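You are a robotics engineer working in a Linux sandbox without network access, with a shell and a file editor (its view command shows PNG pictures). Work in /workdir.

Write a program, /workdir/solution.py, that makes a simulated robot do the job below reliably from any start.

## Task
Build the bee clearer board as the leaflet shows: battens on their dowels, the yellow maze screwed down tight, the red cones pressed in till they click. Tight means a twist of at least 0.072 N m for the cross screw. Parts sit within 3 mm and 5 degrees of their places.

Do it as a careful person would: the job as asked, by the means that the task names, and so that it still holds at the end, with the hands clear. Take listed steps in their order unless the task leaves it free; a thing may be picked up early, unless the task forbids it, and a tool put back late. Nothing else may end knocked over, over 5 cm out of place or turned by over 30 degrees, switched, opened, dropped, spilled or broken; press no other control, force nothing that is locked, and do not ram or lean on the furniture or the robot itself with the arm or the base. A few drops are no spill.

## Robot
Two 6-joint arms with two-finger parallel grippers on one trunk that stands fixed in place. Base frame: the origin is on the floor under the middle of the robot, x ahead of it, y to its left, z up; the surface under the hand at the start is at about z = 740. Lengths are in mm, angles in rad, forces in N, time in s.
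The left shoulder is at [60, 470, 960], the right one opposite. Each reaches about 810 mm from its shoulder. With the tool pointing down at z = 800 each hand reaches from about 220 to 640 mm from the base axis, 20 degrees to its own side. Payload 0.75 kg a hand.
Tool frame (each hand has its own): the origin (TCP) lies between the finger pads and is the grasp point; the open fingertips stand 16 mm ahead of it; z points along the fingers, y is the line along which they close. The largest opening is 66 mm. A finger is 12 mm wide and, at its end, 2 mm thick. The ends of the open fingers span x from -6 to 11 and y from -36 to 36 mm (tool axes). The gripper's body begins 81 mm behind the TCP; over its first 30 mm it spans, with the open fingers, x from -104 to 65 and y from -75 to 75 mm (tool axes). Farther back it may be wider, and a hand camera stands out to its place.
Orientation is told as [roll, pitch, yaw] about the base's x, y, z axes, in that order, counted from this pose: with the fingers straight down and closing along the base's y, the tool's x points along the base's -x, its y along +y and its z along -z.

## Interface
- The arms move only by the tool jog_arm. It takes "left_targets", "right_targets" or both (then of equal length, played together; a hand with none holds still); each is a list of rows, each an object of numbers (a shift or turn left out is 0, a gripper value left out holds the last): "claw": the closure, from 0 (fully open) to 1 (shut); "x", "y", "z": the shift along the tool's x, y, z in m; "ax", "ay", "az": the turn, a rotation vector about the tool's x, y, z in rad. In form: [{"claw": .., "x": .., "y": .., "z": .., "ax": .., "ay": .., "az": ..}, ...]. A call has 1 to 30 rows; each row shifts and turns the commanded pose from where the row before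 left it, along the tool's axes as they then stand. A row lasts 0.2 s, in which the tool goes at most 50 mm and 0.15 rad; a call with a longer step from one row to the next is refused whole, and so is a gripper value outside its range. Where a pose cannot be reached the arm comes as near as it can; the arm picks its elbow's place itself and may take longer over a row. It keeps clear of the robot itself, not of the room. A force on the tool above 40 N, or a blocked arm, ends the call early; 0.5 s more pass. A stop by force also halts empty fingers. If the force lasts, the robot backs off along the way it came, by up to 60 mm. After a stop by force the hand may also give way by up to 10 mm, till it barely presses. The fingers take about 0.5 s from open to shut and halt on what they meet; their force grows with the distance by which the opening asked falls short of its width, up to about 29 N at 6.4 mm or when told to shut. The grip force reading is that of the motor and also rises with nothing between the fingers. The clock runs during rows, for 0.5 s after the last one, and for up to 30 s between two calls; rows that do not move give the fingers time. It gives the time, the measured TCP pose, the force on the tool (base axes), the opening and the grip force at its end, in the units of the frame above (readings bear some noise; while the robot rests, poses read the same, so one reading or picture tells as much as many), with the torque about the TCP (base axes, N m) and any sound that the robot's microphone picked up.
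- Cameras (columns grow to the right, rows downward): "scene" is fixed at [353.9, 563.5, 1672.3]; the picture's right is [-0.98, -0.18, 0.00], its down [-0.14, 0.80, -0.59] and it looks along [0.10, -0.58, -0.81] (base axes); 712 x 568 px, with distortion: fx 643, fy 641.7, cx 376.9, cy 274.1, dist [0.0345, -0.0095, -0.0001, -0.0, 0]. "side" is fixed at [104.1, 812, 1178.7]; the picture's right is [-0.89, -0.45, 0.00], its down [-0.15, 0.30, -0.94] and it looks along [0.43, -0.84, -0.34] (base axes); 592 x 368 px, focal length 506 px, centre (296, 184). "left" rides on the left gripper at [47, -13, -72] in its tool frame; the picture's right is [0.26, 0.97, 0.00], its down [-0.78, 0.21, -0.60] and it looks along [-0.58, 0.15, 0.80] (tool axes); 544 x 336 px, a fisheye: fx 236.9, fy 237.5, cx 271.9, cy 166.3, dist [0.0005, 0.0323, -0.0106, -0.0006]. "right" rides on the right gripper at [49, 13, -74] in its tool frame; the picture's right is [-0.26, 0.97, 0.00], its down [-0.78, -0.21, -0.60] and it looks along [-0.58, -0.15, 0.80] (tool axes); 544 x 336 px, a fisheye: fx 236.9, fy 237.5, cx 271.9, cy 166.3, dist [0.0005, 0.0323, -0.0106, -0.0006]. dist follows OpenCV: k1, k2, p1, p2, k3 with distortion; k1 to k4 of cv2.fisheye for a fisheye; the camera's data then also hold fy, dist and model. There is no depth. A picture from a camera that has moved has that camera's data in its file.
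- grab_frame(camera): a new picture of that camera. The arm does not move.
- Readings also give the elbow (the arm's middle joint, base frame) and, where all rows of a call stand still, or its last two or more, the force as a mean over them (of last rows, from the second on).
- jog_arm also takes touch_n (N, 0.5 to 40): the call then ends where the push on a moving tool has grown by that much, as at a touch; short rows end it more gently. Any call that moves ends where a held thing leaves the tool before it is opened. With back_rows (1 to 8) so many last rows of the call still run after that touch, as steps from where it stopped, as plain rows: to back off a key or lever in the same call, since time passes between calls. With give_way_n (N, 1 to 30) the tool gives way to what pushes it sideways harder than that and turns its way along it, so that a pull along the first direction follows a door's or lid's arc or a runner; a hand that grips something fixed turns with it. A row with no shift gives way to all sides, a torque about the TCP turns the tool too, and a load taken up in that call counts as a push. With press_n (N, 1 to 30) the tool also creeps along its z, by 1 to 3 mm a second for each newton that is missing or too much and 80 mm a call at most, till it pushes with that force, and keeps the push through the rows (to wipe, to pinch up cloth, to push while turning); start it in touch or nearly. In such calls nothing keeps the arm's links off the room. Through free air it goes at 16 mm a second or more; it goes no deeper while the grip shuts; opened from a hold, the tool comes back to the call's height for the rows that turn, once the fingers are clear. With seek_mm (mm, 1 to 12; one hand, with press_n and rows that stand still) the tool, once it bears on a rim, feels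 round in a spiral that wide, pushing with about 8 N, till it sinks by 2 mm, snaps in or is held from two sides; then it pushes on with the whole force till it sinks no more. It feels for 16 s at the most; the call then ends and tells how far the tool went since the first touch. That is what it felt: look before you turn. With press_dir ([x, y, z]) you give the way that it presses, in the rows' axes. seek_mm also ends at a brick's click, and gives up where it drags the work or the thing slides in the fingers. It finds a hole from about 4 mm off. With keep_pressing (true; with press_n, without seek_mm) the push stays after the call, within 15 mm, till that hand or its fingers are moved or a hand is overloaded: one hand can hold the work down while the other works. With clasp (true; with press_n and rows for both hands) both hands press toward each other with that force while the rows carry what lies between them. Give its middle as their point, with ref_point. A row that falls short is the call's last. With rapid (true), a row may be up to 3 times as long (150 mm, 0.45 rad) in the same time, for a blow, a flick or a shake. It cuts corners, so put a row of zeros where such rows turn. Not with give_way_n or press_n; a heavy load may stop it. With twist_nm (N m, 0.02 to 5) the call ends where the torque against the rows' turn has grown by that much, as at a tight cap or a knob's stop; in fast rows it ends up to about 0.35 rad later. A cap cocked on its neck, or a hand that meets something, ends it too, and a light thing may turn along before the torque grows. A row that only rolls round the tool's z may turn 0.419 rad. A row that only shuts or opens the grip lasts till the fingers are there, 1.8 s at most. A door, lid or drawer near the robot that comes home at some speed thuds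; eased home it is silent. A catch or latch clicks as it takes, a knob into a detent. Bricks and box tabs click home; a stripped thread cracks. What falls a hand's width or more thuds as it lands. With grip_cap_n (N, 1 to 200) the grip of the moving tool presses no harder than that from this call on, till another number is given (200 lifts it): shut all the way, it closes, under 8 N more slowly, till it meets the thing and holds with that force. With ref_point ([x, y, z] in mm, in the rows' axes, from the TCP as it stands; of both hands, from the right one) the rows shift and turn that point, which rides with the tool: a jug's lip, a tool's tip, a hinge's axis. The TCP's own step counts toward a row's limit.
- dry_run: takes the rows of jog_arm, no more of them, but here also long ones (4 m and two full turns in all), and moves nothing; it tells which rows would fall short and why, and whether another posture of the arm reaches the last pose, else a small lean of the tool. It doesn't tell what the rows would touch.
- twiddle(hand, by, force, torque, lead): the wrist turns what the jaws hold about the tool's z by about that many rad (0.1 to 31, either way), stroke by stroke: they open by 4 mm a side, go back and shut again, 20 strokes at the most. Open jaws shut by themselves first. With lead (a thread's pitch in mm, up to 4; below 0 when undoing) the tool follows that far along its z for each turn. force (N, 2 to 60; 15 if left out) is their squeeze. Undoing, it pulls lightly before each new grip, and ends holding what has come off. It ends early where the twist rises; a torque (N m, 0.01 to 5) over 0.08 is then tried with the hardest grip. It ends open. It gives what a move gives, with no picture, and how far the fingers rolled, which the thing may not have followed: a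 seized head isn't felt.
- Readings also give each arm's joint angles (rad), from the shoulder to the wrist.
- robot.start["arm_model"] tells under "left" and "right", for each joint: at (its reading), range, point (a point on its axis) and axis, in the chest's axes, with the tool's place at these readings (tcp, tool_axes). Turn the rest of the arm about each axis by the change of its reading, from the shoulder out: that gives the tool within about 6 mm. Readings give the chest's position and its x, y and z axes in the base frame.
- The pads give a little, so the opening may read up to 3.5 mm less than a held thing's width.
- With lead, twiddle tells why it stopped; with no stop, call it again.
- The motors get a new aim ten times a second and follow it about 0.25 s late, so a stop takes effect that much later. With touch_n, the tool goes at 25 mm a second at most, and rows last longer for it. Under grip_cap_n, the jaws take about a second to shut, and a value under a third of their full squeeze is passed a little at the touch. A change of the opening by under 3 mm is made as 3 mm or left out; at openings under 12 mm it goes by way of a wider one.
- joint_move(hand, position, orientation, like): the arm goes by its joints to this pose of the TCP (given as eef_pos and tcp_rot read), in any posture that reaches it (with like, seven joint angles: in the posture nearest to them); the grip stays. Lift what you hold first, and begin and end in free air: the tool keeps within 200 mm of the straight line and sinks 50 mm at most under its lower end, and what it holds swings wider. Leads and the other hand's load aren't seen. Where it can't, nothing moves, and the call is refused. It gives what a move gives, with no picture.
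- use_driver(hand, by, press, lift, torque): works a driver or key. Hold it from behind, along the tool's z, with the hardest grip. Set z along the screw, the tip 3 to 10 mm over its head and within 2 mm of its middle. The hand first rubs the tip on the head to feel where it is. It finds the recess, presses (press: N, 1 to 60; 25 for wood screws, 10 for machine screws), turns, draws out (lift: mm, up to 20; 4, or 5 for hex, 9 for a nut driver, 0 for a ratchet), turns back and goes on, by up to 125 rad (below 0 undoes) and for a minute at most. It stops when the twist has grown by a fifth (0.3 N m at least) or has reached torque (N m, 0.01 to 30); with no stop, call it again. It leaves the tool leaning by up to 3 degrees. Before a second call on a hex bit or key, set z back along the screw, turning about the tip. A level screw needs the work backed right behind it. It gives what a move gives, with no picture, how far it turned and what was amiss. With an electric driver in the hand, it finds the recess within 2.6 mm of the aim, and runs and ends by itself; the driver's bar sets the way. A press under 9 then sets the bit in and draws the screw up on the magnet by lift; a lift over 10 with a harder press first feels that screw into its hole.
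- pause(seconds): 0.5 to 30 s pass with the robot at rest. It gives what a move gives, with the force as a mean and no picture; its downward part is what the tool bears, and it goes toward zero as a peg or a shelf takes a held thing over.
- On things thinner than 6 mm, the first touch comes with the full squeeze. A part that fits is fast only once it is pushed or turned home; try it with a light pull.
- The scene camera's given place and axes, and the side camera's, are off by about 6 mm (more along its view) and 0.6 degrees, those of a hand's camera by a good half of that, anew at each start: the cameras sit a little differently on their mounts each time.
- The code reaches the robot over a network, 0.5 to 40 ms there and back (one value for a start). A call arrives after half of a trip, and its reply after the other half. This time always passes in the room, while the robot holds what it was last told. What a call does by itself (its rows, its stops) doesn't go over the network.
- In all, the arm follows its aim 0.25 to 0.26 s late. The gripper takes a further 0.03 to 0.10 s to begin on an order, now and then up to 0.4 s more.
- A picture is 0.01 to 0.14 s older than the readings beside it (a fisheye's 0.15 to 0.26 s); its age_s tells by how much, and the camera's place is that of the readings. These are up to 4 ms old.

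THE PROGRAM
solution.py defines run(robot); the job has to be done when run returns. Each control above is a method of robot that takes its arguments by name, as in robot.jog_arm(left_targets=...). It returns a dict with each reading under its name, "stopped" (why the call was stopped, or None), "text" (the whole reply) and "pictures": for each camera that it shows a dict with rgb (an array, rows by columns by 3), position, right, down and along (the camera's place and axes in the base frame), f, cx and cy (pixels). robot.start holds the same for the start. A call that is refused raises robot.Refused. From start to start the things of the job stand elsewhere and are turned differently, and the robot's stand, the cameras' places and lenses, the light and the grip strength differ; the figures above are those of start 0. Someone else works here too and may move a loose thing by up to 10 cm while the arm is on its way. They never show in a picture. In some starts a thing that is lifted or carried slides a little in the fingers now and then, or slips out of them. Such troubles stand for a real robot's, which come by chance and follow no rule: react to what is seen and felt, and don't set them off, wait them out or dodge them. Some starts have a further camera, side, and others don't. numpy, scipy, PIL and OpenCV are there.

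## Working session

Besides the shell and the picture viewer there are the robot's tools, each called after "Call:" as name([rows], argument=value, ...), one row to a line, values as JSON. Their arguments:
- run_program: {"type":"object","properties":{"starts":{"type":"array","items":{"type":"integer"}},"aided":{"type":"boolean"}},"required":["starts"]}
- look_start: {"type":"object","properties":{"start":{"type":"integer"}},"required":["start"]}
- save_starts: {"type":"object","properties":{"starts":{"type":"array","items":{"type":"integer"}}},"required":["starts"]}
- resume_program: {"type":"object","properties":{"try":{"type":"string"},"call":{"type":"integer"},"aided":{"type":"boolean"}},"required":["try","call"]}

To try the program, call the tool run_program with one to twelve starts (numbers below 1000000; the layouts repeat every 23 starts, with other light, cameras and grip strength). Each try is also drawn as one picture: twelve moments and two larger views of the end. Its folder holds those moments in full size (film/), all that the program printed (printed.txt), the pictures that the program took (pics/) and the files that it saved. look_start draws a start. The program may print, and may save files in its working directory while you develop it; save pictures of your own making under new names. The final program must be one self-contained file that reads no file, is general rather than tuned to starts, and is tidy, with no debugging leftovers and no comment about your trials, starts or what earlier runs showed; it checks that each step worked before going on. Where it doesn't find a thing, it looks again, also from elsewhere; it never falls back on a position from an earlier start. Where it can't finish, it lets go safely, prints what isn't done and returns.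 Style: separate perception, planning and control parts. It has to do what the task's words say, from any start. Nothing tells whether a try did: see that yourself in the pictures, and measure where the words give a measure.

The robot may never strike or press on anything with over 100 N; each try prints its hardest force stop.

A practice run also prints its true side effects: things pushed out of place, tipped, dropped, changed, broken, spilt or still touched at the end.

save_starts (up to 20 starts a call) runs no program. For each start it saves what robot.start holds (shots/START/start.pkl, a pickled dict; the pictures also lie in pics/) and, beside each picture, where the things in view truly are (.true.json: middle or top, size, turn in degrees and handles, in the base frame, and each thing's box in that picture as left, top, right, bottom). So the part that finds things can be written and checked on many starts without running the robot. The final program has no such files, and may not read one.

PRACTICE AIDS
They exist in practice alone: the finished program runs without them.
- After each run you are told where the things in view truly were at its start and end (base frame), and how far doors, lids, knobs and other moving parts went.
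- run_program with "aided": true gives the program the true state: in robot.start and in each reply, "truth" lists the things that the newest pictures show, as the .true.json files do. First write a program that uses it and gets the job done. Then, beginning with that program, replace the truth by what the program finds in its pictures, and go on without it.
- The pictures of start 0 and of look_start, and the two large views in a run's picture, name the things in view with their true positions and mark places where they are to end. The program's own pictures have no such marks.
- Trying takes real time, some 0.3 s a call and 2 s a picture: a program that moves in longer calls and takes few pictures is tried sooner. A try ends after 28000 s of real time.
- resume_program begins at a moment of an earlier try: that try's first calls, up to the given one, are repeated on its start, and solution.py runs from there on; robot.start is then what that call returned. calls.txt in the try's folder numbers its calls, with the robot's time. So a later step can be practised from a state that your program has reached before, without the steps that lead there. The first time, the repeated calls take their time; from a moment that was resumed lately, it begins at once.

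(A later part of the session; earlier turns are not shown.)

```bash
cd /workdir; cat src/35_calib* src/65_sight* src/90_job*
```

```text
# ======================================================================================
# Perception: where the hands truly are
# ======================================================================================

def find_camera_mount(picture, told_tool, opening):
    """The hand camera's pose in the tool's axes, from the fingers' outline."""
    told = inverse(told_tool) @ told_camera_pose(picture)
    view = View(picture, told)
    view.rgb = 255 * (view.rgb / 255) ** 0.8
    lever = carried(view.eye, np.zeros(3))
    prior = lever @ spread(3.5, 4.5, 0.005, 0.005) @ lever.T
    fit = best_fit(view, Fingers(opening), [pose()] * 6, prior)
    return inverse(fit.frame) @ told, fit


class ArmModel:
    """The true tool pose from the joint readings, with the errors that calibration finds."""

    MIDDLE = np.array([0, 0.5, 1.3, 0, 1.2, 0])
    STRAIGHT = np.arctan2(Kinematics.UPPER[0], Kinematics.UPPER[2])     # the outstretched elbow
    # Joint offsets, joint gains, base shift and tilt, link lengths, flange shift and turn.
    DEVIATIONS = np.array([0.025, 0.025, 0.025, 0.045, 0.045, 0.03] + [0.008] * 6 + [4, 4, 5, 0.008, 0.008]
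                          + [1.5, 1.5] + [0.7, 0.7, 1.0, 0.003, 0.003, 0.003])

    def __init__(self, kinematics):
        self.kinematics, self.mount = kinematics, None
        self.errors = np.zeros(len(self.DEVIATIONS))

    def _base_and_flange(self):
        e, shoulder = self.errors, self.kinematics.shoulder
        return (pose(shoulder + e[12:15], rot([e[15], e[16], 0])) @ pose(-shoulder),
                pose(e[19:22], rot(e[22:25])))

    def tool(self, q):
        e, (base, flange) = self.errors, self._base_and_flange()
        tool, points, _ = self.kinematics.chain(q + e[:6] + e[6:12] * (q - self.MIDDLE))
        tool[:3, 3] += e[17:19] @ unit(np.diff(points[1:4], axis=0))
        return base @ tool @ flange

    def postures(self, tools):
        """Roughly the readings for tool poses, and how far each stretches the arm."""
        base, flange = self._base_and_flange()
        q, span = self.kinematics.postures(inverse(base) @ tools @ inverse(flange))
        return q - self.errors[:6], span - self.errors[17:19].sum()

    def sensitivity(self, q):
        """How the tool's twist depends on the errors."""
        tool, points, _ = self.kinematics.chain(q + self.errors[:6])
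        jacobian = self.kinematics.jacobian(q + self.errors[:6])
        lengths = np.vstack([unit(np.diff(points[1:4], axis=0)).T, np.zeros((3, 2))])
        return np.hstack([jacobian, jacobian * (q - self.MIDDLE),
                          carried(self.kinematics.shoulder, tool[:3, 3])[:, :5], lengths,
                          np.kron(np.eye(2), tool[:3, :3])])

    def joints_for(self, tool):
        """The readings at which the tool truly has this pose, or None."""
        q = self.postures(tool)[0]
        q[2] = max(q[2], self.STRAIGHT + 0.15)
        scale = np.array([1, 1, 1, 200, 200, 200])
        for _ in range(8):
            miss = twist_between(self.tool(q), tool) * scale
            if norm(miss) < 0.03:
                break
            jacobian = self.kinematics.jacobian(q + self.errors[:6]) * scale[:, None]
            q = q + np.linalg.solve(jacobian.T @ jacobian + 4 * np.eye(6), jacobian.T @ miss)
        within = np.all(q > self.kinematics.low + 0.03) and np.all(q < self.kinematics.high - 0.03)
        return q if within and q[2] > self.STRAIGHT + 0.06 and norm(miss) < 2 else None


class Calibration:
    """A Kalman filter over both arms' errors and the board's place, fed by views of the board."""

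    UNEXPLAINED = spread(0.35, 0.45, 0.002, 0.0015)
    PLANAR = np.eye(6)[:, [0, 1, 5]]

    def __init__(self, models, board):
        self.models, self.board = models, board
        deviations = np.r_[ArmModel.DEVIATIONS, ArmModel.DEVIATIONS, 0, 0, 0]
        self.covariance = np.diag(deviations ** 2)
        for model in models.values():
            model.errors[:] = 0

    def _errors_of(self, hand):
        size = len(ArmModel.DEVIATIONS)
        return slice(HANDS.index(hand) * size, (HANDS.index(hand) + 1) * size)

    def board_may_have_moved(self, distance, turn):
        self.covariance[-3:, -3:] += np.diag(np.square([distance, distance, turn]))

    def _effect(self, hand, q, point):
        """How a thing at this point seems to move with the state, and what no state explains."""
        lever = carried(self.models[hand].tool(q)[:3, 3], point)
        effect = np.zeros((6, len(self.covariance)))
        effect[:, self._errors_of(hand)] = -lever @ self.models[hand].sensitivity(q)
        return effect, lever @ self.UNEXPLAINED @ lever.T

    def doubt(self, hand, q, point):
        """The covariance that the hand's own uncertainty adds to a thing seen at this point."""
        effect, unexplained = self._effect(hand, q, point)
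        return effect @ self.covariance @ effect.T + unexplained

    def see_board(self, hand, q, view, shape, others):
        """Fits the board and learns from it. Tells where this hand will meet the board, or None."""
        effect, unexplained = self._effect(hand, q, self.board.frame[:3, 3])
        effect[:, -3:] = self.PLANAR
        expected = effect @ self.covariance @ effect.T
        prior = 1.01 * expected + unexplained
        doubt = np.sqrt(np.trace(prior[:3, :3]))
        fit = best_fit(view, shape, [self.board.frame] * (10 if doubt > 15 else 3), prior, others)
        note("board", view, fit, self.board.frame)  # DEV
        if not (fit.good(0.78, 55) if doubt > 6 else fit.good(0.55 if fit.weakest > 0.45 else 0.65)):
            return None
        gain = self.covariance @ effect.T @ np.linalg.inv(prior)
        change = gain @ twist_between(self.board.frame, fit.frame)
        self.covariance -= gain @ (prior - fit.covariance) @ gain.T
        for name, model in self.models.items():
            model.errors += change[self._errors_of(name)]
        self.board.frame = nudged(self.board.frame, self.PLANAR @ change[-3:])
        camera = self.models[hand].tool(q) @ self.models[hand].mount
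        frame, view.camera = camera @ inverse(view.camera) @ fit.frame, camera
        return frame


# ======================================================================================
# Control: looking
# ======================================================================================

class Sight:
    """Looks through the hand cameras and keeps the things' poses up to date."""

    IN_HAND = np.array([1.5, 0.6, 1.0, 0.02, 0.04, 0.015])
    IN_BOTH_HANDS = np.array([1.5, 0.6, 1.0, 0.02, 0.004, 0.004])
    BY_THE_HEAD = np.array([0.7, 0.4, 0.3, 0.015, 0.035, 0.001])

    def __init__(self, rig, room):
        self.rig, self.room = rig, room
        self.board = Part(BOARD, None)
        self.forget()

    def forget(self):
        """Starts the calibration afresh."""
        models = {hand: arm.model for hand, arm in self.rig.arms.items()}
        self.calibration = Calibration(models, self.board)

    def board_was_touched(self):
        self.calibration.board_may_have_moved(2.0, 0.006)

    @property
    def assembly(self):
        return Assembly([thing for thing in self.room.things if thing.seat is not None])

    def _in_the_way(self, part):
        """The things that may hide a part; an obstacle's box is too rough for that."""
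        return [thing for thing in self.room.things if thing is not part and not isinstance(thing.shape, Lump)]

    def board_in(self, arm, view):
        """The board's pose as this hand will meet it."""
        assembly, loose = self.assembly, [thing for thing in self._in_the_way(self.board) if thing.seat is None]
        for distance, turn in ((0.3, 0.001), (8.0, 0.03)):
            self.calibration.board_may_have_moved(distance, turn)
            frame = self.calibration.see_board(arm.hand, arm.q, view, assembly, loose)
            if frame is not None:
                return frame
        raise Mishap("the board is not seen where it was")

    def _best(self, view, part, starts, prior, pivot):
        lever = carried(pivot, starts[0][:3, 3])
        if part.shape is SCREW and part.carrier in self.rig.arms.values():
            fit = best_fit(view, HELD_SCREW, starts, lever @ prior @ lever.T)
        else:
            fit = best_fit(view, part.shape, starts, lever @ prior @ lever.T, self._in_the_way(part))
        note(part.shape.name, view, fit, starts[0])  # DEV
        return fit

    @staticmethod
    def _convinces(fit, shape):
        least = (0.5, 5) if shape is SCREW else (0.6, 10)
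        return fit.good(*least) and fit.missed < 0.58

    def _fit(self, view, part, start, prior, pivot):
        fit = self._best(view, part, [start] * 3, prior, pivot)
        if not self._convinces(fit, part.shape):
            raise Mishap(f"the {part.shape.name} is not seen where it was")
        return fit.frame

    def resting(self, arm, view, part, across=2.5, turn=0.03):
        """The pose of a part that lies about where it is thought to."""
        pivot = arm.tool[:3, 3] * (1, 1, 0) + part.frame[2, 3] * EZ
        turn *= 4 if part.shape is CONE else 1
        prior = spread(across, 0.5, 0.02 if part.shape is CONE else 0.004, turn)
        if part.shape is CONE:
            pivot = part.frame[:3, 3]
        prior += self.calibration.doubt(arm.hand, arm.q, pivot)
        return squared_up(part.shape, self._fit(view, part, part.frame, prior, pivot))

    def locate(self, arm, view, part):
        """The pose of a part that is to be gripped, as this hand will meet it."""
        if part.seat is not None:
            return self.board_in(arm, view) @ part.local
        if part.carrier is not None and part.carrier.shape is BLOCK:
            return self.resting(arm, view, part.carrier) @ part.local
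        try:
            part.frame = self.resting(arm, view, part)
        except Mishap:
            part.frame = self.resting(arm, view, part, 7, 0.08)
        return part.frame

    def held(self, arm, view, hold):
        """Measures how a held part lies in this hand; it may have slid or swung between the pads."""
        part, expected, axes = hold.part, hold.expected(arm), np.kron(np.eye(2), arm.tool[:3, :3])
        deviations = (self.BY_THE_HEAD if part.shape is SCREW else
                      self.IN_BOTH_HANDS if len(hold.arms) == 2 else self.IN_HAND)
        prior = axes @ np.diag(deviations ** 2) @ axes.T
        pivot = expected[:3, 3] if part.shape is SCREW else apply(arm.tool, Fingers.PAD)
        fit = self._best(view, part, [expected] * 3, prior, pivot)
        if fit.support < 0.88 or not self._convinces(fit, part.shape):
            slides = [axes @ (x * deviations[0], 0, z, 0, swing * deviations[4], 0)
                      for swing in (0, -7, 7) for z in (0, 4, -4) for x in (0, -4.5, 4.5, -9, 9)]
            starts = [nudged(expected, carried(pivot, expected[:3, 3]) @ slide) for slide in slides]
            other = self._best(view, part, starts, 5 * prior, pivot)
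            if other.support > fit.support + 0.12 or other.support > 0.75 and not self._convinces(fit, part.shape):
                fit = other
        if self._convinces(fit, part.shape):
            hold.regrip(arm, inverse(fit.frame) @ arm.tool)

    def held_on_its_tip(self, arm, view, hold, height):
        """Measures a held screw whose tip stands at a known height, which tells its distance from the camera."""
        expected = hold.expected(arm)
        tip = apply(expected, -Screw.LENGTH * EZ)
        standing = view.eye + (tip - view.eye) * (height - view.eye[2]) / (tip[2] - view.eye[2])
        starts = [pose(standing, rot(swing * arm.tool[:3, 1])) @ shifted(expected, -tip)
                  for swing in (0, 0, 0.07, -0.07, 0.14, -0.14, 0.21, -0.21)]
        fit = self._best(view, hold.part, starts, spread(0.7, 0.15, 0.03, 0.001), standing)
        hold.regrip(arm, inverse(fit.frame if self._convinces(fit, SCREW) else starts[0]) @ arm.tool)

    def off_seat(self, arm, view, part, seat):
        """How far each hole of a part seems to lie from its seat; its height is less sure and counts half."""
        seated = self.board_in(arm, view) @ seat
        prior = spread(1.2, 2.0, 0.08 if part.shape is CONE else 2.0 / norm(part.shape.holes).max(), 0.01)
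        found, wanted = (apply(frame, part.shape.holes)
                         for frame in (self._fit(view, part, seated, prior, seated[:3, 3]), seated))
        return np.maximum(norm(cross(found - wanted, unit(wanted - view.eye))), (found - wanted)[:, 2] / 2)

    def screw_seat(self, arm, view, seat):
        """Where a screw's seat on the maze is, as this hand will meet it."""
        (maze,) = self.room.of(MAZE)
        self.board_was_touched()
        with contextlib.suppress(Mishap):
            self.board_in(arm, view)
        return self.resting(arm, view, maze, 1.5, 0.01) @ inverse(maze.local) @ seat

    def standing_proud(self, view, screw, seated, expected):
        """How far a screw's head stands above its seat."""
        start = raised(seated, expected)
        frame = self._fit(view, screw, start, spread(0.25, 1.2, 0.015, 0.001), start[:3, 3])
        return frame[2, 3] - seated[2, 3]


# ======================================================================================
# The job
# ======================================================================================

class Job:
    """Fills the slots in the leaflet's order, and looks round anew after each mishap."""

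    MISHAPS, STEPS = 14, 120

    def __init__(self, robot):
        self.rig, self.room = Rig(robot), Room()
        self.sight = Sight(self.rig, self.room)
        self.hands = Hands(self.rig, self.room, self.sight)
        self.screwing, self.survey = Screwing(self.hands), Survey(self.hands)
        self.arms, self.board = list(self.rig.arms.values()), self.sight.board
        self.planner = Planner(self.arms, self.room, self.board)
        self.place, self.tight, self.mishaps, self.rakes = None, [], 0, 0
        self.surveyed = self.inspected = False

    def run(self):
        for _ in range(self.STEPS):
            checkpoint(self)  # DEV
            try:
                if not self.step():
                    break
            except Mishap as mishap:
                print(f"Mishap: {mishap}.")
                note("MISHAP", mishap)  # DEV
                self.mishaps, self.surveyed = self.mishaps + 1, False
                self.hands.let_go()
                if self.mishaps > self.MISHAPS:
                    break
        with contextlib.suppress(Mishap):
            self.hands.make_room_for([])
        undone = [slot.name for slot in SLOTS if not self.done(slot)]
        print("Not done: " + ", ".join(undone) + "." if undone else "The board is built.")

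    def occupant(self, slot):
        return next((part for part in self.room.of(slot.shape) if part.seat is not None
                     and norm(part.seat[:3, 3] - slot.seats[0][:3, 3]) < 1), None)

    def done(self, slot):
        part = self.occupant(slot)
        return part is not None and (slot.shape is not SCREW or part in self.tight)

    def loose(self, shape):
        return [part for part in self.room.of(shape) if part.seat is None]

    def step(self):
        """Does the next thing that is to be done. Tells whether there was one."""
        pending = [slot for slot in SLOTS if not self.done(slot)]
        if not self.surveyed:
            self.survey.look_round()
            self.recognise_seated()
            self.surveyed = True
        elif not pending:
            if self.inspected:
                return False
            self.inspect()
        elif pending[0] is not SLOTS[0] and not self.board_is_in_place():
            self.bring_board()
        else:
            self.work_on([slot for slot in pending if slot.shape is pending[0].shape])
        return True

    def board_is_in_place(self):
        return self.place is not None and norm(self.board.frame[:3, 3] - self.place[:3, 3]) < 25

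    def work_on(self, slots):
        """Takes the nearest loose part a step towards one of these alike slots."""
        shape = slots[0].shape
        empty = [slot for slot in slots if self.occupant(slot) is None][:1 if shape is LONG else None]
        if not empty:
            screw = self.occupant(slots[0])
            self.screwing.drive(screw)
            self.tight.append(screw)
            return
        if not self.loose(shape):
            raise Mishap(f"no {shape.name} is to be found")
        pairs = sorted(itertools.product(self.loose(shape), empty), key=lambda pair: norm(
            pair[0].frame[:2, 3] - (self.board.frame @ pair[1].seats[0])[:2, 3]))
        if not any(self.advance(part, slot) for part, slot in pairs):
            raise Mishap(f"no {shape.name} can be taken where it lies")

    def advance(self, part, slot):
        """Fits a part, or moves it to where that is easier. Tells whether there was a way."""
        note("WORK", slot.name, part.frame[:3, 3])  # DEV
        if part.shape is CONE and is_lying(part.frame):
            return self.shift(part, self.planner.righting(part, slot))
        move = direct = self.planner.fitting(part, slot)
        if part.shape is not SCREW and (direct is None or direct.cost > 2 * Planner.EASY):
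            move = cheapest([direct, self.planner.relay(part, slot)])
        hard = move is None or move.cost > 2 * Planner.EASY + 6 * self.rakes
        if part.shape in (SHORT, MAZE) and hard and self.rake(part):
            return True
        if move is None or move is not direct:
            return self.shift(part, move)
        note("fit", [arm.hand for arm in move.grips], move.cost, [np.degrees(tilt_of(DOWN @ (part.frame @ grip.tool)[:3, :3])) for grip in move.grips.values()])  # DEV
        self.hands.take(part, move.grips)
        self.fit(part, min(slot.seats, key=lambda seat: np.abs(self.board.frame @ seat - move.target).sum()))
        return True

    def rake(self, part):
        """Swings an end of a part nearer. Tells whether there was a way."""
        stroke = self.planner.raking(part)
        if stroke is None:
            return False
        self.hands.rake(part, *stroke)
        self.rakes, self.surveyed = self.rakes + 1, False
        return True

    def shift(self, part, move):
        """Carries out a move to a resting place. Tells whether there was one."""
        if move is None:
            return False
        note("shift", part.shape.name, [arm.hand for arm in move.grips], move.cost, move.target[:3, 3], np.degrees(tilt_of(move.target)))  # DEV
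        self.hands.take(part, move.grips)
        self.hands.put_down(move.target)
        return True

    def bring_board(self):
        """Takes a step towards pulling the board within reach, since its far side is not."""
        place = self.planner.working_place()
        way = self.planner.board_way(place)
        intruders = [thing for thing in self.planner.intruders(way) if thing.shape in (LONG, SHORT, MAZE, CONE)]
        part = min(intruders, key=lambda thing: thing.shape is LONG, default=None)
        if part is None:
            batten = self.occupant(SLOTS[0])
            move = self.planner.two_handed(batten, place @ batten.seat)
            if move is None:
                raise Mishap("the board is out of reach")
            self.hands.pull_board(batten, move.grips, place)
            self.place = place
        elif not self.shift(part, self.planner.ride(part) if part.shape is LONG else self.planner.clearing(part, way)):
            raise Mishap(f"the {part.shape.name} cannot be taken out of the board's way")

    def fit(self, part, seat):
        """Puts the held part onto its seat, and checks that it sits there."""
        if part.shape is SCREW:
            self.screwing.insert(seat)
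            return
        if part.shape is SHORT:
            self.hands.lap_in(seat)
        else:
            self.hands.mate(seat, {LONG: Board.DOWEL_HEIGHT, MAZE: Board.PEG_HEIGHT, CONE: Cone.COLLAR}[part.shape])
        self.hands.release()
        if part.shape is CONE:
            part.seat = part.local = seat
        elif not self.sits(part, seat, (0.9, -0.5, 0)):
            raise Mishap(f"the {part.shape.name} does not sit on its seat")

    def sits(self, part, seat, turns):
        """Looks whether a part is on a seat, and notes it as fitted or as loose."""
        holes, found = apply(self.board.frame @ seat, part.shape.holes), part.frame
        part.carrier, part.seat, part.local = self.board, seat, seat
        for point in holes if part.shape is LONG else [holes.mean(0)]:
            if not any(self._seems_to_sit(part, point, turn) for turn in turns):
                part.seat, part.frame = None, found
                return False
        return True

    def _seems_to_sit(self, part, point, turn):
        arm = min(self.arms, key=lambda arm: norm(arm.shoulder - point))
        tool = looking_at(arm, point, 175, turn * np.sign(arm.shoulder[1]), deg(24))
        if tool is None:
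            return False
        self.hands.make_room_for([arm])
        self.hands.travel(arm, tool, Fingers.WIDEST)
        try:
            misses = self.sight.off_seat(arm, self.rig.look(arm), part, part.seat)
        except Mishap:
            return False
        near = norm(apply(part.frame, part.shape.holes) - point) < 130
        note("sits", part.shape.name, misses[near])  # DEV
        return misses[near].max() < 2.0

    def recognise_seated(self):
        """Counts battens and the maze as fitted where they are found on their seats."""
        for slot in SLOTS:
            for part, seat in itertools.product(self.loose(slot.shape), slot.seats):
                points = [np.sort(apply(frame, slot.shape.holes), 0) for frame in (part.frame, self.board.frame @ seat)]
                if (slot.shape in (LONG, SHORT, MAZE) and self.occupant(slot) is None
                        and np.abs(points[0] - points[1])[:, :2].max() < 10):
                    self.sits(part, seat, (0.9, -0.5, 0))

    def inspect(self):
        """Checks that the short battens, which lie loose on top, have stayed down during the later steps."""
        for part in [self.occupant(slot) for slot in SLOTS if slot.shape is SHORT]:
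            if not self.sits(part, part.seat, (-0.5, 0.9, 0)):
                raise Mishap("a short batten has left its seat")
        self.inspected = True


def run(robot):
    Job(robot).run()
```

```bash
cd /workdir; cat src/70_hands*
```

```text
# ======================================================================================
# Control: taking, carrying and fitting parts
# ======================================================================================

class Hold:
    """A part in one hand or in both, with each tool's pose in the part's axes."""

    def __init__(self, part, grips):
        self.part, self.arms, self.origin = part, list(grips), part.frame
        self.grips = {arm: grip.tool for arm, grip in grips.items()}
        self.opening = min(grip.opening for grip in grips.values())
        self.widths = {arm: arm.opening for arm in grips}
        part.carrier, part.seat = self.arms[0], None
        self.regrip(self.arms[0], self.grips[self.arms[0]])

    def regrip(self, arm, grip):
        self.grips[arm] = grip
        self.part.local = inverse(self.grips[self.arms[0]])

    def expected(self, arm):
        """The part's pose by this hand's grip, and in line with the other hand if that holds it too."""
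        frame, pivot = arm.tool @ inverse(self.grips[arm]), apply(arm.tool, Fingers.PAD)
        for other in set(self.arms) - {arm}:
            assumed, actual = (unit(apply(tool, Fingers.PAD) - pivot) for tool in (frame @ self.grips[other], other.tool))
            frame = pose(pivot, rot(cross(assumed, actual))) @ shifted(frame, -pivot)
        return frame

    def tools(self, frame):
        """The tools' poses that bring the part to this pose."""
        return {arm: frame @ grip for arm, grip in self.grips.items()}

    def slipped(self):
        return [arm for arm, width in self.widths.items() if arm.opening < 0.55 * width]


def all_raised(tools, height):
    return {arm: raised(tool, height) for arm, tool in tools.items()}


class Hands:
    """The basic things that the hands do with parts."""

    HOVER, LIFT, OVER_A_CONE, CARRYING_SPEED = 38.0, 32.0, 64.0, 0.7

    def __init__(self, rig, room, sight):
        self.rig, self.room, self.sight, self.board = rig, room, sight, sight.board
        self.hold = None

    def travel(self, arm, tool, opening=None):
        """Takes a tool to a pose, over whatever is in the way."""
        load = self.hold.part if self.hold and arm in self.hold.arms else None
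        stations = route(arm, arm.joints_for(tool), self.room, load)
        self.rig.swing_through(arm, stations, self.CARRYING_SPEED if load else 1.0, opening=opening)
        note("travel", len(stations), twist_between(tool, arm.tool) * [1, 1, 1, 1e3, 1e3, 1e3])  # DEV

    def rise(self, arms, height):
        self.rig.glide({arm: raised(arm.tool, height) for arm in arms})

    def park(self, arm):
        """Moves a hand up and aside, out of the other's way."""
        rest = pose(arm.shoulder * (0, 0.9, 0) + (370, 0, 960), DOWN)
        if norm(arm.tool[:3, 3] - rest[:3, 3]) > 30:
            self.travel(arm, rest)

    def make_room_for(self, arms):
        for arm in self.rig.arms.values():
            if arm not in arms:
                self.park(arm)

    def reach_round(self, part, grips):
        """Brings open fingers round a part, having looked at it from close by."""
        self.make_room_for(grips)
        expected = {arm: part.frame @ grip.tool for arm, grip in grips.items()}
        for arm, grip in grips.items():
            self.travel(arm, raised(expected[arm], self.HOVER), grip.opening)
        goals = {arm: self.sight.locate(arm, self.rig.look(arm), part) @ grip.tool for arm, grip in grips.items()}
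        if any(norm(arm.misses(goal, [np.zeros(3)])[0, :2]) > 3 for arm, goal in goals.items()):
            self.rig.glide(all_raised(goals, 24))
        self.rig.glide(all_raised(goals, 7))
        self.rig.glide(goals, free=False)
        self.rig.settle(goals, 1.1, 1.1, tries=4)
        note("reached", [twist_between(arm.tool, goal) * [1, 1, 1, 1e3, 1e3, 1e3] for arm, goal in goals.items()])  # DEV

    def shut_on(self, arms, shape, relax=True):
        self.rig.set_opening(arms, 0, relax, grip_cap_n=20 if shape is CONE else 200)
        note("shut", [arm.opening for arm in arms], [self.rig.reply[a.hand + "_gripper_force"] for a in arms])  # DEV
        if not all(shape.GRIPPED[0] < arm.opening < shape.GRIPPED[1] for arm in arms):
            raise Mishap(f"the fingers did not close on the {shape.name}")

    def take(self, part, grips):
        self.reach_round(part, grips)
        self.shut_on(grips, part.shape, relax=part.shape is not SCREW)
        arm, grip = next(iter(grips.items()))
        if part.shape is CONE and is_lying(part.frame) and arm.opening > 2 * Cone.BAND_RADIUS + 2:
            grips = {arm: grip._replace(tool=raised(grip.tool, 3.5))}       # from the thin flange to the band
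            self.rig.set_opening([arm], grip.opening)
            self.rig.glide({arm: part.frame @ grips[arm].tool}, free=False)
            self.shut_on(grips, CONE)
        self.hold = Hold(part, grips)
        self.rise(grips, self.LIFT)
        self.check_hold()

    def check_hold(self):
        if self.hold.slipped():
            raise Mishap(f"the {self.hold.part.shape.name} slipped from the fingers")

    def carry(self, frame):
        """Takes the held part to a pose."""
        tools = self.hold.tools(frame)
        if len(tools) == 1:
            self.travel(*tools.popitem())
        else:
            start = self.hold.part.frame
            height = max(start[2, 3], frame[2, 3], TABLE + self.OVER_A_CONE)
            for station in (raised(start, height - start[2, 3]), raised(frame, height - frame[2, 3])):
                self.rig.glide(self.hold.tools(station), self.CARRYING_SPEED)
            self.rig.glide(tools)
        self.check_hold()

    def release(self):
        """Opens the fingers and draws them up."""
        hold, self.hold = self.hold, None
        hold.part.ride(self.board if resting_height(hold.part.frame[:3, 3], self.board) > TABLE else None)
        self.rig.set_opening(hold.arms, hold.opening)
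        self.rise(hold.arms, self.HOVER)

    def put_down(self, frame):
        """Sets the held part down at a pose and lets go of it."""
        hold = self.hold
        self.carry(raised(frame, 22))
        for arm in hold.arms:
            self.sight.held(arm, self.rig.look(arm), hold)
        self.rig.glide(hold.tools(raised(frame, 6)))
        self.rig.glide(hold.tools(raised(frame, -0.7)), free=False)
        note("put", twist_between(frame, hold.part.frame) * [1, 1, 1, 1e3, 1e3, 1e3])  # DEV
        self.release()
        hold.part.frame = at_rest(hold.part.shape, frame)
        self.sight.board_was_touched()

    def let_go(self):
        """Frees the hands after a mishap; a part that is still held is put back."""
        hold = self.hold
        with contextlib.suppress(Mishap):
            if hold is not None and not hold.slipped():
                self.rig.glide({arm: raised(arm.tool, 25) for arm in hold.arms})
                self.put_down(hold.origin)
        with contextlib.suppress(Mishap):
            if self.hold is not None and len(hold.slipped()) < len(hold.arms):
                height = resting_height(hold.part.frame[:3, 3], self.board) + 26
                self.rig.glide({arm: raised(arm.tool, min(height - arm.tool[2, 3], 0))
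                                for arm in hold.arms if arm not in hold.slipped()}, 0.3, free=False)
        if self.hold is not None:
            self.hold = None
            hold.part.ride(None)
        for arm in self.rig.arms.values():
            self.rig.set_opening([arm], min(arm.opening + 14, Fingers.WIDEST))
            if arm.tool[2, 3] < TABLE + 80:
                with contextlib.suppress(Mishap):
                    self.rise([arm], 45)
        self.sight.board_was_touched()

    def rake(self, part, arm, tools):
        """Leads the shut fingers along a stroke behind a part, having looked at it from close by."""
        self.make_room_for([arm])
        self.travel(arm, raised(tools[0], self.HOVER), 40)
        planned = inverse(part.frame)
        tools = self.sight.locate(arm, self.rig.look(arm), part) @ planned @ tools
        self.rig.glide({arm: raised(tools[0], 16)}, opening=0, grip_cap_n=10)
        self.rig.glide({arm: tools[0]}, 0.5, free=False)
        self.rig.settle({arm: tools[0]}, 3.0, 1.5, tries=3)
        self.rig.trace(arm, tools[1:], 4)
        self.rise([arm], self.HOVER)

    def pull_board(self, batten, grips, place):
        """Slides the board to a place by a batten that sits on its dowels."""
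        self.reach_round(batten, grips)
        self.shut_on(grips, LONG)
        shift = place @ inverse(self.board.frame)
        self.rig.glide({arm: shift @ arm.tool for arm in grips}, 0.3, free=False)
        self.board.frame = place
        self.sight.calibration.board_may_have_moved(4, 0.015)
        self.rig.set_opening(grips, min(grip.opening for grip in grips.values()))
        self.rise(grips, self.HOVER)
        for arm in grips:
            self.sight.board_in(arm, self.rig.look(arm))

    def _press_in(self, arm):
        """Presses on what is held, harder step by step. Tells whether it clicked."""
        start = arm.q
        with contextlib.suppress(Mishap):
            for force in (12, 17, 22, 26, 30, 34, 38):
                if self.rig.clicked:
                    break
                self.rig.swing({arm: arm.pressing(start, -force * EZ)}, free=False)
                note("press", force, arm.tool[:3, 3], arm.force, self.rig.clicked)  # DEV
        self.rig.swing({arm: arm.q}, free=False)
        return self.rig.clicked

    def _aim(self, seat):
        """Looks at the held part and the board. Returns the tools' poses that seat the part."""
        hold, goals = self.hold, {}
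        for arm in hold.arms:
            view = self.rig.look(arm)
            self.sight.held(arm, view, hold)
            goals[arm] = self.sight.board_in(arm, view) @ seat @ hold.grips[arm]
        return goals

    def _mating_points(self):
        """For each hand the points of the held part that it has to aim, in its tool's axes."""
        points = {arm: apply(inverse(grip), self.hold.part.shape.holes) for arm, grip in self.hold.grips.items()}
        if len(points) == 1:
            return points
        return {arm: own[[norm(own).argmin()]] for arm, own in points.items()}

    def _offsets(self, goals):
        """For each hand where its mating points are, counted from where the goals have them."""
        return {arm: -arm.misses(goals[arm], points) for arm, points in self._mating_points().items()}

    def height_over(self, goals):
        return max(offsets[:, 2].mean() for offsets in self._offsets(goals).values())

    def peck(self, mouths, attempt):
        """Dips the held part into its holes by the shoulders alone, which keep their line.

        Mouths are the tools' poses at which it just enters. Later attempts aim ever more beside them.
        """
        beside = 0.45 * np.sqrt(max(attempt - 1, 0)) * rot_z(2.4 * attempt)[:, 0]
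        mouths, points = {arm: shifted(mouth, beside) for arm, mouth in mouths.items()}, self._mating_points()
        speeds = {arm: carried(arm.tool[:3, 3], apply(arm.tool, own).mean(0))[:3] @ arm.kinematics.jacobian(arm.q)[:, 1]
                  for arm, own in points.items()}
        way = np.mean([speed / speed[2] for speed in speeds.values()], 0)
        self.rig.glide({arm: shifted(mouth, 2.8 * way) for arm, mouth in mouths.items()})
        for _ in range(5):
            heights = {arm: own[:, 2].mean() for arm, own in self._offsets(mouths).items()
                       if norm(own - own[:, 2:] * way).max() > 0.45 or not 1.2 < own[:, 2].mean() < 4.5}
            if not heights:
                break
            self.rig.swing({arm: arm.correction(shifted(mouths[arm], np.clip(height, 1.8, 4) * way), points[arm])
                            for arm, height in heights.items()})
        before = self._offsets(mouths)
        self.rig.swing({arm: arm.q - np.eye(6)[1] * (own[:, 2].mean() + 3) / speeds[arm][2]
                        for arm, own in before.items()}, free=False)
        note("peck", [own - own[:, 2:] * way for own in before.values()], list(self._offsets(mouths).values()))  # DEV

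    def mate(self, seat, depth):
        """Lowers the held part onto its seat on the board; it has to slide in by depth, a cone till it clicks."""
        hold = self.hold
        self.carry(raised(self.board.frame @ seat, depth + 14))
        goals, self.rig.clicked = self._aim(seat), False
        for attempt in range(12):
            self.rig.glide(all_raised(goals, depth + 4))
            goals = self._aim(seat)
            self.peck(all_raised(goals, depth), attempt)
            self.rig.glide(all_raised(goals, depth - 7), 0.1, free=False)
            note("down", list(self._offsets(goals).values()), [a.force for a in hold.arms])  # DEV
            self.sight.board_was_touched()
            self.check_hold()
            if hold.part.shape is CONE:
                if self.height_over(goals) < depth - 1.3 and self._press_in(hold.arms[0]) or self.rig.clicked:
                    return
            elif self.height_over(goals) < depth - 3:
                self.rig.glide(all_raised(goals, -2), 0.15, free=False)
                note("home", list(self._offsets(goals).values()), [a.force for a in hold.arms])  # DEV
                return
            self.rig.glide(all_raised(goals, depth + 8))
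            self.check_hold()
        raise Mishap(f"the {hold.part.shape.name} does not go onto its seat")

    def lap_in(self, seat):
        """Lays a short batten in between the long ones, and nudges it along till it drops on its dowels.

        Its shoulders have less play than a hand can aim for. So it is first brought in a little
        inside its seat, where the long battens stand at full height and guide the shoulders.
        """
        hold, (arm,) = self.hold, self.hold.arms
        camera = hold.grips[arm] @ arm.model.mount
        near, far = sorted(SHORT.holes, key=lambda hole: norm(hole - camera[:3, 3]))
        along, outward = unit(far - near), np.sign(seat[0, 3]) * seat[0, :3]

        def offset(ahead, out, near_up, far_up):
            turn = rot(cross(along, (far_up - near_up) * EZ) / norm(far - near))
            return pose(near + ahead * along + out * outward + near_up * EZ - turn @ near, turn)

        def tool(*offsets):
            return seated @ offset(*offsets) @ hold.grips[arm]

        def state():  # DEV
            m = apply(inverse(seated) @ arm.tool @ inverse(hold.grips[arm]), np.array([near, far])) - (near, far)  # DEV
            return np.c_[m @ along, m @ outward, m[:, 2]], arm.force  # DEV

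        for attempt in range(4):
            self.carry(self.board.frame @ seat @ offset(0, 27, 28, 28))
            seated = self._aim(seat)[arm] @ inverse(hold.grips[arm])
            play = 3.5 + 4 * attempt
            self.rig.trace(arm, [tool(play, -5, 27, 33), tool(play, -5, 22, 31)])
            self.rig.settle({arm: tool(play, -5, 22, 31)}, 1.2, 1.5, self._mating_points(), 3)
            note("over", state())  # DEV
            back = 0.5 - play
            self.rig.trace(arm, [tool(play, -5, 13, 23), tool(back, -5, 13, 23), tool(back, -5, 11, 11),
                                 tool(back / 2, -5, 8, 7)], 4)
            note("landed", state())  # DEV
            self.sight.board_was_touched()
            self.check_hold()
            if (apply(inverse(seated) @ hold.part.frame, SHORT.holes) - SHORT.holes)[:, 2].max() < 12.5:
                self.rig.set_opening([arm], SHORT.WIDTH + 4)
                self.rig.trace(arm, [tool(0, out, up, up) for out, up in
                                     ((-3, 8), (1, 7), (4.5, 6), (0, 5), (-4.5, 4), (0, 3), (5.5, 3), (0, 2), (-4, 2), (0, 1))], 4)
                note("home", state())  # DEV
                return
            self.rig.glide({arm: tool(0, -5, 28, 28)})
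        raise Mishap("the short batten does not go between the long ones")
```

```bash
cd /workdir; for r in runs/06[3-6]_*; do echo "$r $(grep -h '^[0-9 ]*mount\| mount ' $r/log.txt | head -2 | tr -d '\n' | cut -c1-260)"; done; sed -n 1,226p src/60_control.py
```

```text
runs/063_start109 [3] mount (46.9 -14.1 -72.1) 0.99 (47.0 -14.0 -72.2) 0.98[6] mount (49.1 14.5 -74.8) 0.98 (49.2 14.4 -74.9) 0.85
runs/063_start70 [3] mount (47.8 -10.5 -72.8) 0.99 (47.8 -10.6 -72.8) 1.00[6] mount (45.1 10.6 -72.6) 0.90 (45.1 10.7 -72.6) 0.93
runs/063_start71 [3] mount (51.0 -11.4 -73.7) 0.99 (51.1 -11.5 -73.8) 1.00[6] mount (44.7 14.8 -72.1) 0.93 (44.7 14.8 -72.1) 0.92
runs/063_start72 [3] mount (48.9 -9.8 -74.9) 0.98 (48.9 -9.9 -75.0) 0.97[6] mount (45.9 14.3 -74.5) 0.98 (45.9 14.3 -74.4) 0.82
runs/063_start76 [3] mount (48.4 -14.2 -76.5) 0.98 (48.5 -14.2 -76.6) 1.00[6] mount (46.9 12.8 -70.6) 0.88 (46.9 12.8 -70.5) 0.82
runs/063_start81 [3] mount (46.0 -12.1 -77.4) 0.97 (46.0 -12.2 -77.6) 0.98[6] mount (48.6 13.7 -74.9) 0.91 (48.5 13.8 -74.8) 0.84
runs/063_start85 [3] mount (51.7 -14.7 -77.6) 1.00 (51.7 -14.9 -77.6) 0.96[6] mount (46.6 9.7 -75.4) 0.92 (46.6 9.6 -75.4) 0.81
runs/063_start88 [3] mount (50.3 -13.2 -75.2) 0.99 (50.3 -13.4 -75.3) 0.96[6] mount (49.3 17.3 -70.1) 0.86 (49.3 17.3 -70.2) 0.83
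runs/064_start100 [3] mount (50.3 -16.7 -75.9) 0.96 (50.3 -16.8 -76.0) 0.99[6] mount (44.4 9.4 -71.6) 0.96 (44.4 9.4 -71.5) 0.89
runs/064_start101 [3] mount (47.0 -13.5 -76.0) 0.99 (47.0 -13.6 -76.1) 0.99[6] mount (45.6 10.9 -74.6) 0.98 (45.6 10.9 -74.6) 0.95
runs/064_start102 [3] mount (45.7 -11.4 -70.1) 0.98 (45.7 -11.4 -70.3) 0.99[6] mount (48.3 13.4 -74.8) 0.98 (48.3 13.3 -74.8) 0.90
runs/064_start108 [3] mount (46.0 -11.3 -73.2) 0.97 (46.0 -11.4 -73.3) 0.96[6] mount (49.3 13.7 -74.0) 0.95 (49.3 13.7 -74.0) 0.90
runs/064_start113 [3] mount (44.7 -12.8 -71.6) 0.98 (44.8 -12.9 -71.7) 1.00[6] mount (52.2 17.6 -81.0) 0.95 (46.0 21.7 -66.0) 0.85
runs/064_start92 [3] mount (54.3 -14.0 -80.1) 0.98 (54.3 -14.1 -80.1) 0.99[6] mount (49.4 13.3 -76.5) 0.96 (49.4 13.4 -76.5) 0.88
runs/064_start93 [3] mount (48.3 -11.1 -73.5) 0.98 (48.2 -11.2 -73.7) 0.99[6] mount (45.7 12.4 -74.0) 0.93 (45.7 12.5 -74.0) 0.93
runs/064_start96 [3] mount (45.0 -10.5 -75.8) 0.99 (45.0 -10.5 -75.9) 0.98[6] mount (50.7 11.6 -71.3) 0.99 (50.7 11.6 -71.3) 0.90
runs/064_start97 [3] mount (47.2 -14.5 -76.0) 0.99 (47.1 -14.6 -76.1) 0.99[6] mount (49.0 14.9 -76.0) 0.92 (49.1 14.8 -76.0) 0.87
runs/064_start98 [3] mount (50.7 -9.6 -74.5) 1.00 (50.7 -9.7 -74.6) 0.98[6] mount (50.5 12.0 -75.8) 0.99 (50.4 12.0 -75.7) 0.97
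runs/065_start115 
runs/065_start121 
runs/066_start117 [3] mount (49.5 -9.3 -67.4) 0.97 (49.4 -9.4 -67.5) 0.99[6] mount (44.6 11.8 -72.2) 0.93 (44.7 11.7 -72.3) 0.84
runs/066_start118 [3] mount (51.1 -15.6 -79.2) 1.00 (51.1 -15.7 -79.3) 0.97[6] mount (46.9 12.4 -66.9) 0.98 (46.9 12.2 -67.1) 0.88
runs/066_start121 [3] mount (50.5 -10.7 -76.2) 0.98 (50.5 -10.9 -76.4) 0.95[6] mount (54.4 13.3 -79.8) 0.99 (54.4 13.4 -79.8) 0.97
runs/066_start122 [3] mount (51.0 -13.3 -77.1) 0.98 (51.1 -13.3 -77.2) 0.99[6] mount (48.5 21.2 -62.5) 0.87 (48.5 21.2 -62.4) 0.86
runs/066_start126 [3] mount (49.6 -11.4 -78.4) 0.99 (49.5 -11.5 -78.5) 0.97[6] mount (43.7 16.7 -73.2) 0.95 (43.8 16.5 -73.2) 0.79
runs/066_start127 [3] mount (51.9 -16.9 -74.8) 0.99 (52.0 -16.9 -74.9) 0.99[6] mount (47.8 14.1 -73.8) 0.99 (47.8 14.1 -73.8) 0.83
runs/066_start128 [3] mount (51.2 -13.8 -77.2) 0.99 (51.2 -14.0 -77.3) 0.96[6] mount (49.1 12.4 -76.0) 0.99 (43.8 16.9 -62.1) 0.85
runs/066_start129 [3] mount (50.0 -14.6 -74.1) 0.98 (50.0 -14.7 -74.2) 1.00[6] mount (48.3 12.7 -73.7) 0.99 (48.3 12.7 -73.8) 0.88
runs/066_start130 [3] mount (49.4 -11.2 -78.0) 0.98 (49.4 -11.2 -78.1) 0.99[6] mount (52.2 13.2 -81.1) 0.94 (46.6 17.7 -67.2) 0.87
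runs/066_start132 [3] mount (47.5 -12.7 -75.6) 0.95 (47.5 -12.8 -75.6) 0.99[6] mount (53.9 13.5 -73.9) 0.99 (54.0 13.4 -73.9) 0.88
# ======================================================================================
# Control: moving the soft arms
# ======================================================================================

class Arm:
    """One arm's readings, its last command, and how far its joints lag behind a command.

    Friction leaves each joint some play round the middle of its lag. A command therefore leads
    the wanted angle by that middle, and by the play in the direction of travel.
    """

    PLAY = np.array([0.0052, 0.0128, 0.006, 0.002, 0.0015, 0.0055])
    STIFFNESS = np.array([300, 300, 200, 45, 45, 20]) * 1000.0
    LEAST_STEP = np.array([0.003, 0.003, 0.003, 0.0008, 0.0008, 0.003])

    def __init__(self, hand, start):
        self.hand = hand
        self.kinematics = Kinematics(start["arm_model"][hand], np.array(start["chest position"]))
        self.model, self.shoulder = ArmModel(self.kinematics), self.kinematics.shoulder
        self.read(start)
        self.rest_here()

    def rest_here(self):
        """Notes that the command is the measured pose, as it is at first and after a stop."""
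        self.aim, self.lag, self.usual_lag = self.q, np.zeros(6), np.zeros(6)

    def read(self, reply):
        weights = np.array([10, 10, 10, 3000, 3000, 3000])
        q = self.kinematics.joints(reply[self.hand + "_joint angles"])
        miss = weights * twist_between(self.kinematics.forward(q), told_tool_pose(reply, self.hand))
        jacobian = weights[:, None] * self.kinematics.jacobian(q)
        self.q = q + np.linalg.solve(jacobian.T @ jacobian + 3000 ** 2 * np.eye(6), jacobian.T @ miss)
        self.opening = reply[self.hand + "_gripper_width"]
        self.force = np.array(reply[self.hand + "_force"])

    @property
    def tool(self):
        return self.model.tool(self.q)

    frame = tool                            # as the carrier of a part

    def commands_for(self, path):
        """The aims that make the joints follow a path, and their last directions of travel."""
        aims, heading, turning_point = [], np.zeros(6), self.q
        for q in path:
            moves = np.abs(q - turning_point) > 0.0007
            heading = np.where(moves, np.sign(q - turning_point), heading)
            turning_point = np.where(moves, q, turning_point)
            aims.append(q + self.lag + heading * self.PLAY)
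        return aims, heading

    def rows_for(self, aims):
        """The rows that take the command through these aims."""
        poses = [self.kinematics.forward(aim) for aim in [self.aim] + aims]
        steps = [inverse(a) @ b for a, b in zip(poses, poses[1:])]
        return [{name: float(value) for name, value in zip(("x", "y", "z", "ax", "ay", "az"), row)}
                for row in np.round([np.r_[step[:3, 3] / 1000, rotvec(step[:3, :3])] for step in steps], 10)]

    def learn_lag(self, before, heading):
        """Learns from a move through free air that began at the angles before."""
        moved, far = (self.q - before) * heading > 0.0004, np.abs(self.q - before).max() > 0.1
        lag = self.aim - self.q - heading * self.PLAY
        self.lag = self.lag + np.abs(heading) * np.where(moved & ~far, 0.5, 0.7) * (lag - self.lag)
        self.usual_lag = self.usual_lag + moved * (0.5 if far else 0.2) * (lag - self.usual_lag)

    def pressing(self, q, force):
        """The angles to ask for, so that the tool stays at q and pushes with this force."""
        return q + self.kinematics.jacobian(q)[:3].T @ force / self.STIFFNESS

    def misses(self, goal, points):
        """How far points that ride on the tool are from where the goal has them."""
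        return apply(goal, points) - apply(self.tool, points)

    def correction(self, goal, points):
        """The angles that mend a small miss; its last part is left to the finer wrist."""
        tool = self.tool
        weights = np.vstack([np.diag([1, 1, 0.6]) @ carried(tool[:3, 3], point)[:3] / np.sqrt(len(points))
                             for point in apply(tool, points)] + [np.eye(6)[3:] * [[50], [50], [100]]])
        miss = weights @ twist_between(tool, goal)
        jacobian = weights @ self.kinematics.jacobian(self.q + self.model.errors[:6])
        used = np.ones(6, bool)
        for least in (self.LEAST_STEP * [1, 1, 1, 0, 0, 0], self.LEAST_STEP, None):
            step, part = np.zeros(6), jacobian[:, used]
            step[used] = np.linalg.solve(part.T @ part + 30 * np.eye(used.sum()), part.T @ miss)
            if least is not None:
                used &= np.abs(step) >= least
        return self.q + step

    def joints_for(self, tool):
        q = self.model.joints_for(tool)
        if q is None:
            raise Mishap(f"the {self.hand} arm cannot reach {tool[:3, 3].round()}")
        return q


class Mishap(Exception):
    """A step went otherwise than planned; it may be tried again."""


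class Rig:
    """Moves the arms, alone or together, and takes their pictures."""

    ROW_SHIFT, ROW_TURN, ROWS = 36.0, 0.11, 30

    def __init__(self, robot):
        self.robot = robot
        self.arms = {hand: Arm(hand, robot.start) for hand in HANDS}
        self.fixed_cameras = [camera for camera in robot.start["pictures"] if camera not in HANDS]
        self.reply, self.clicked = robot.start, False

    def call(self, control, **arguments):
        try:
            self.reply = getattr(self.robot, control)(**arguments)
        except self.robot.Refused as refusal:
            raise Mishap(f"a move was refused: {refusal}") from refusal
        for arm in self.arms.values():
            arm.read(self.reply)
        self.clicked |= bool(re.search("heard: .*(snap|click)", self.reply["text"]))
        for sound in re.findall("heard: .*", self.reply["text"]): note("HEARD", sound)  # DEV
        return self.reply

    def send(self, aims, openings=(), **options):
        """Leads commands through aims; openings are pairs (row, mm). Returns why that was stopped, or None."""
        for first in range(0, len(next(iter(aims.values()))), self.ROWS):
            chunks = {arm: own[first:first + self.ROWS] for arm, own in aims.items()}
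            targets = {arm.hand + "_targets": arm.rows_for(chunk) for arm, chunk in chunks.items()}
            for rows, (index, opening) in itertools.product(targets.values(), openings):
                if first <= index < first + self.ROWS:
                    rows[index - first]["claw"] = 1 - opening / Fingers.WIDEST
            reply = self.call("jog_arm", **targets, **options)
            stopped = reply["stopped"] or "".join(re.findall(".*out of reach.*", reply["text"]))
            for arm, chunk in chunks.items():
                arm.aim = chunk[-1]
                if stopped:
                    arm.rest_here()
            if stopped:
                return stopped
        return None

    def follow(self, paths, free=True, opening=None, **options):
        """Leads arms along joint paths of equal length; free says that nothing is in the way."""
        before, headings, aims = {arm: arm.q for arm in paths}, {}, {}
        for arm, path in paths.items():
            aims[arm], headings[arm] = arm.commands_for(path)
        lead_in = int(np.ceil(max(
            self._rows_needed([arm.kinematics.forward(q) for q in (arm.aim, own[0])]) / 1.2
            for arm, own in aims.items())))
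        aims = {arm: list(np.linspace(arm.aim, own[0], lead_in + 1)[1:-1]) + own + own[-1:]
                for arm, own in aims.items()}
        stopped = self.send(aims, [] if opening is None else [(0, opening)], **options)
        if stopped:
            raise Mishap(stopped)
        for arm in paths if free else ():
            arm.learn_lag(before[arm], headings[arm])

    def _fractions(self, length, speed):
        """Eased fractions of a way that is so many full rows long."""
        count = int(np.ceil(length / speed)) + (2 if length > 0.15 else 0)
        steps = np.minimum(np.minimum(np.arange(count) + 0.5, np.arange(count)[::-1] + 0.5), 2.0)
        return np.cumsum(steps) / steps.sum() if count else np.ones(1)

    def _rows_needed(self, poses):
        twists = np.array([twist_between(a, b) for a, b in zip(poses, poses[1:])])
        return len(twists) * max(norm(twists[:, :3]).max() / self.ROW_SHIFT,
                                 norm(twists[:, 3:]).max() / self.ROW_TURN)

    def _joint_paths(self, legs, speed):
        """Paths of equal length for legs (from, to) of each arm."""
        length = max(max(self._rows_needed([arm.kinematics.forward(q) for q in np.linspace(*leg, 9)]),
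                         np.abs(leg[1] - leg[0]).max() / 0.2) for arm, leg in legs.items())
        fractions = self._fractions(length, speed)
        return {arm: [a + f * (b - a) for f in fractions] for arm, (a, b) in legs.items()}

    def swing(self, goals, speed=1.0, **options):
        """Moves arms by their joints to the given angles."""
        self.follow(self._joint_paths({arm: (arm.q, goal) for arm, goal in goals.items()}, speed), **options)

    def swing_through(self, arm, stations, speed=1.0, **options):
        legs = zip([arm.q] + stations, stations)
        self.follow({arm: [q for leg in legs for q in self._joint_paths({arm: leg}, speed)[arm]]}, **options)

    def glide(self, goals, speed=1.0, **options):
        """Moves tools in straight lines to the given poses; two of them keep their distance."""
        length = max(self._rows_needed([arm.tool, goal]) for arm, goal in goals.items())
        start, end = (np.mean([tool[:3, 3] for tool in tools], 0)
                      for tools in ([arm.tool for arm in goals], goals.values()))
        paths = {}
        for arm, goal in goals.items():
            tool = arm.tool
            turn = twist_between(tool, goal)[3:]
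            lever, last_lever = tool[:3, 3] - start, rot(-turn) @ (goal[:3, 3] - end)
            paths[arm] = [arm.joints_for(pose(
                start + f * (end - start) + rot(f * turn) @ (lever + f * (last_lever - lever)),
                rot(f * turn) @ tool[:3, :3])) for f in self._fractions(length, speed)]
        self.follow(paths, **options)

    def trace(self, arm, tools, rows_each=3):
        """Leads a tool that touches something through a few poses that lie close together."""
        stations = [arm.joints_for(tool) for tool in tools]
        legs = zip([arm.q] + stations, stations)
        self.follow({arm: [q for leg in legs for q in np.linspace(*leg, rows_each + 1)[1:]]}, free=False)

    def settle(self, goals, across=0.7, height=1.2, points=None, tries=6):
        """Mends what is left of a move until points on the tools are at their goals."""
        points = points or dict.fromkeys(goals, [Fingers.TIP * EZ])
        for _ in range(tries):
            misses = {arm: arm.misses(goal, points[arm]) for arm, goal in goals.items()}
            off = [arm for arm, miss in misses.items()
                   if norm(miss[:, :2]).max() > across or abs(miss[:, 2].mean()) > height]
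            if not off:
                return
            self.swing({arm: arm.correction(goals[arm], points[arm]) for arm in off})

    def set_opening(self, arms, opening, relax=True, **options):
        """Moves the fingers; relax first takes any push off the joints."""
        for arm in arms if relax else ():
            arm.lag = arm.usual_lag
        self.send({arm: [arm.q + arm.lag if relax else arm.aim] * 4 for arm in arms}, [(2, opening)], **options)

    def picture(self, camera):
        return self.robot.grab_frame(camera=camera)["pictures"][camera]

    def look(self, arm):
        view = View(self.picture(arm.hand), arm.tool @ arm.model.mount)
        view.hide_fingers(arm.tool, arm.opening)
        return viewgrep: runs/065_start115/log.txt: No such file or directory
grep: runs/065_start121/log.txt: No such file or directory
```

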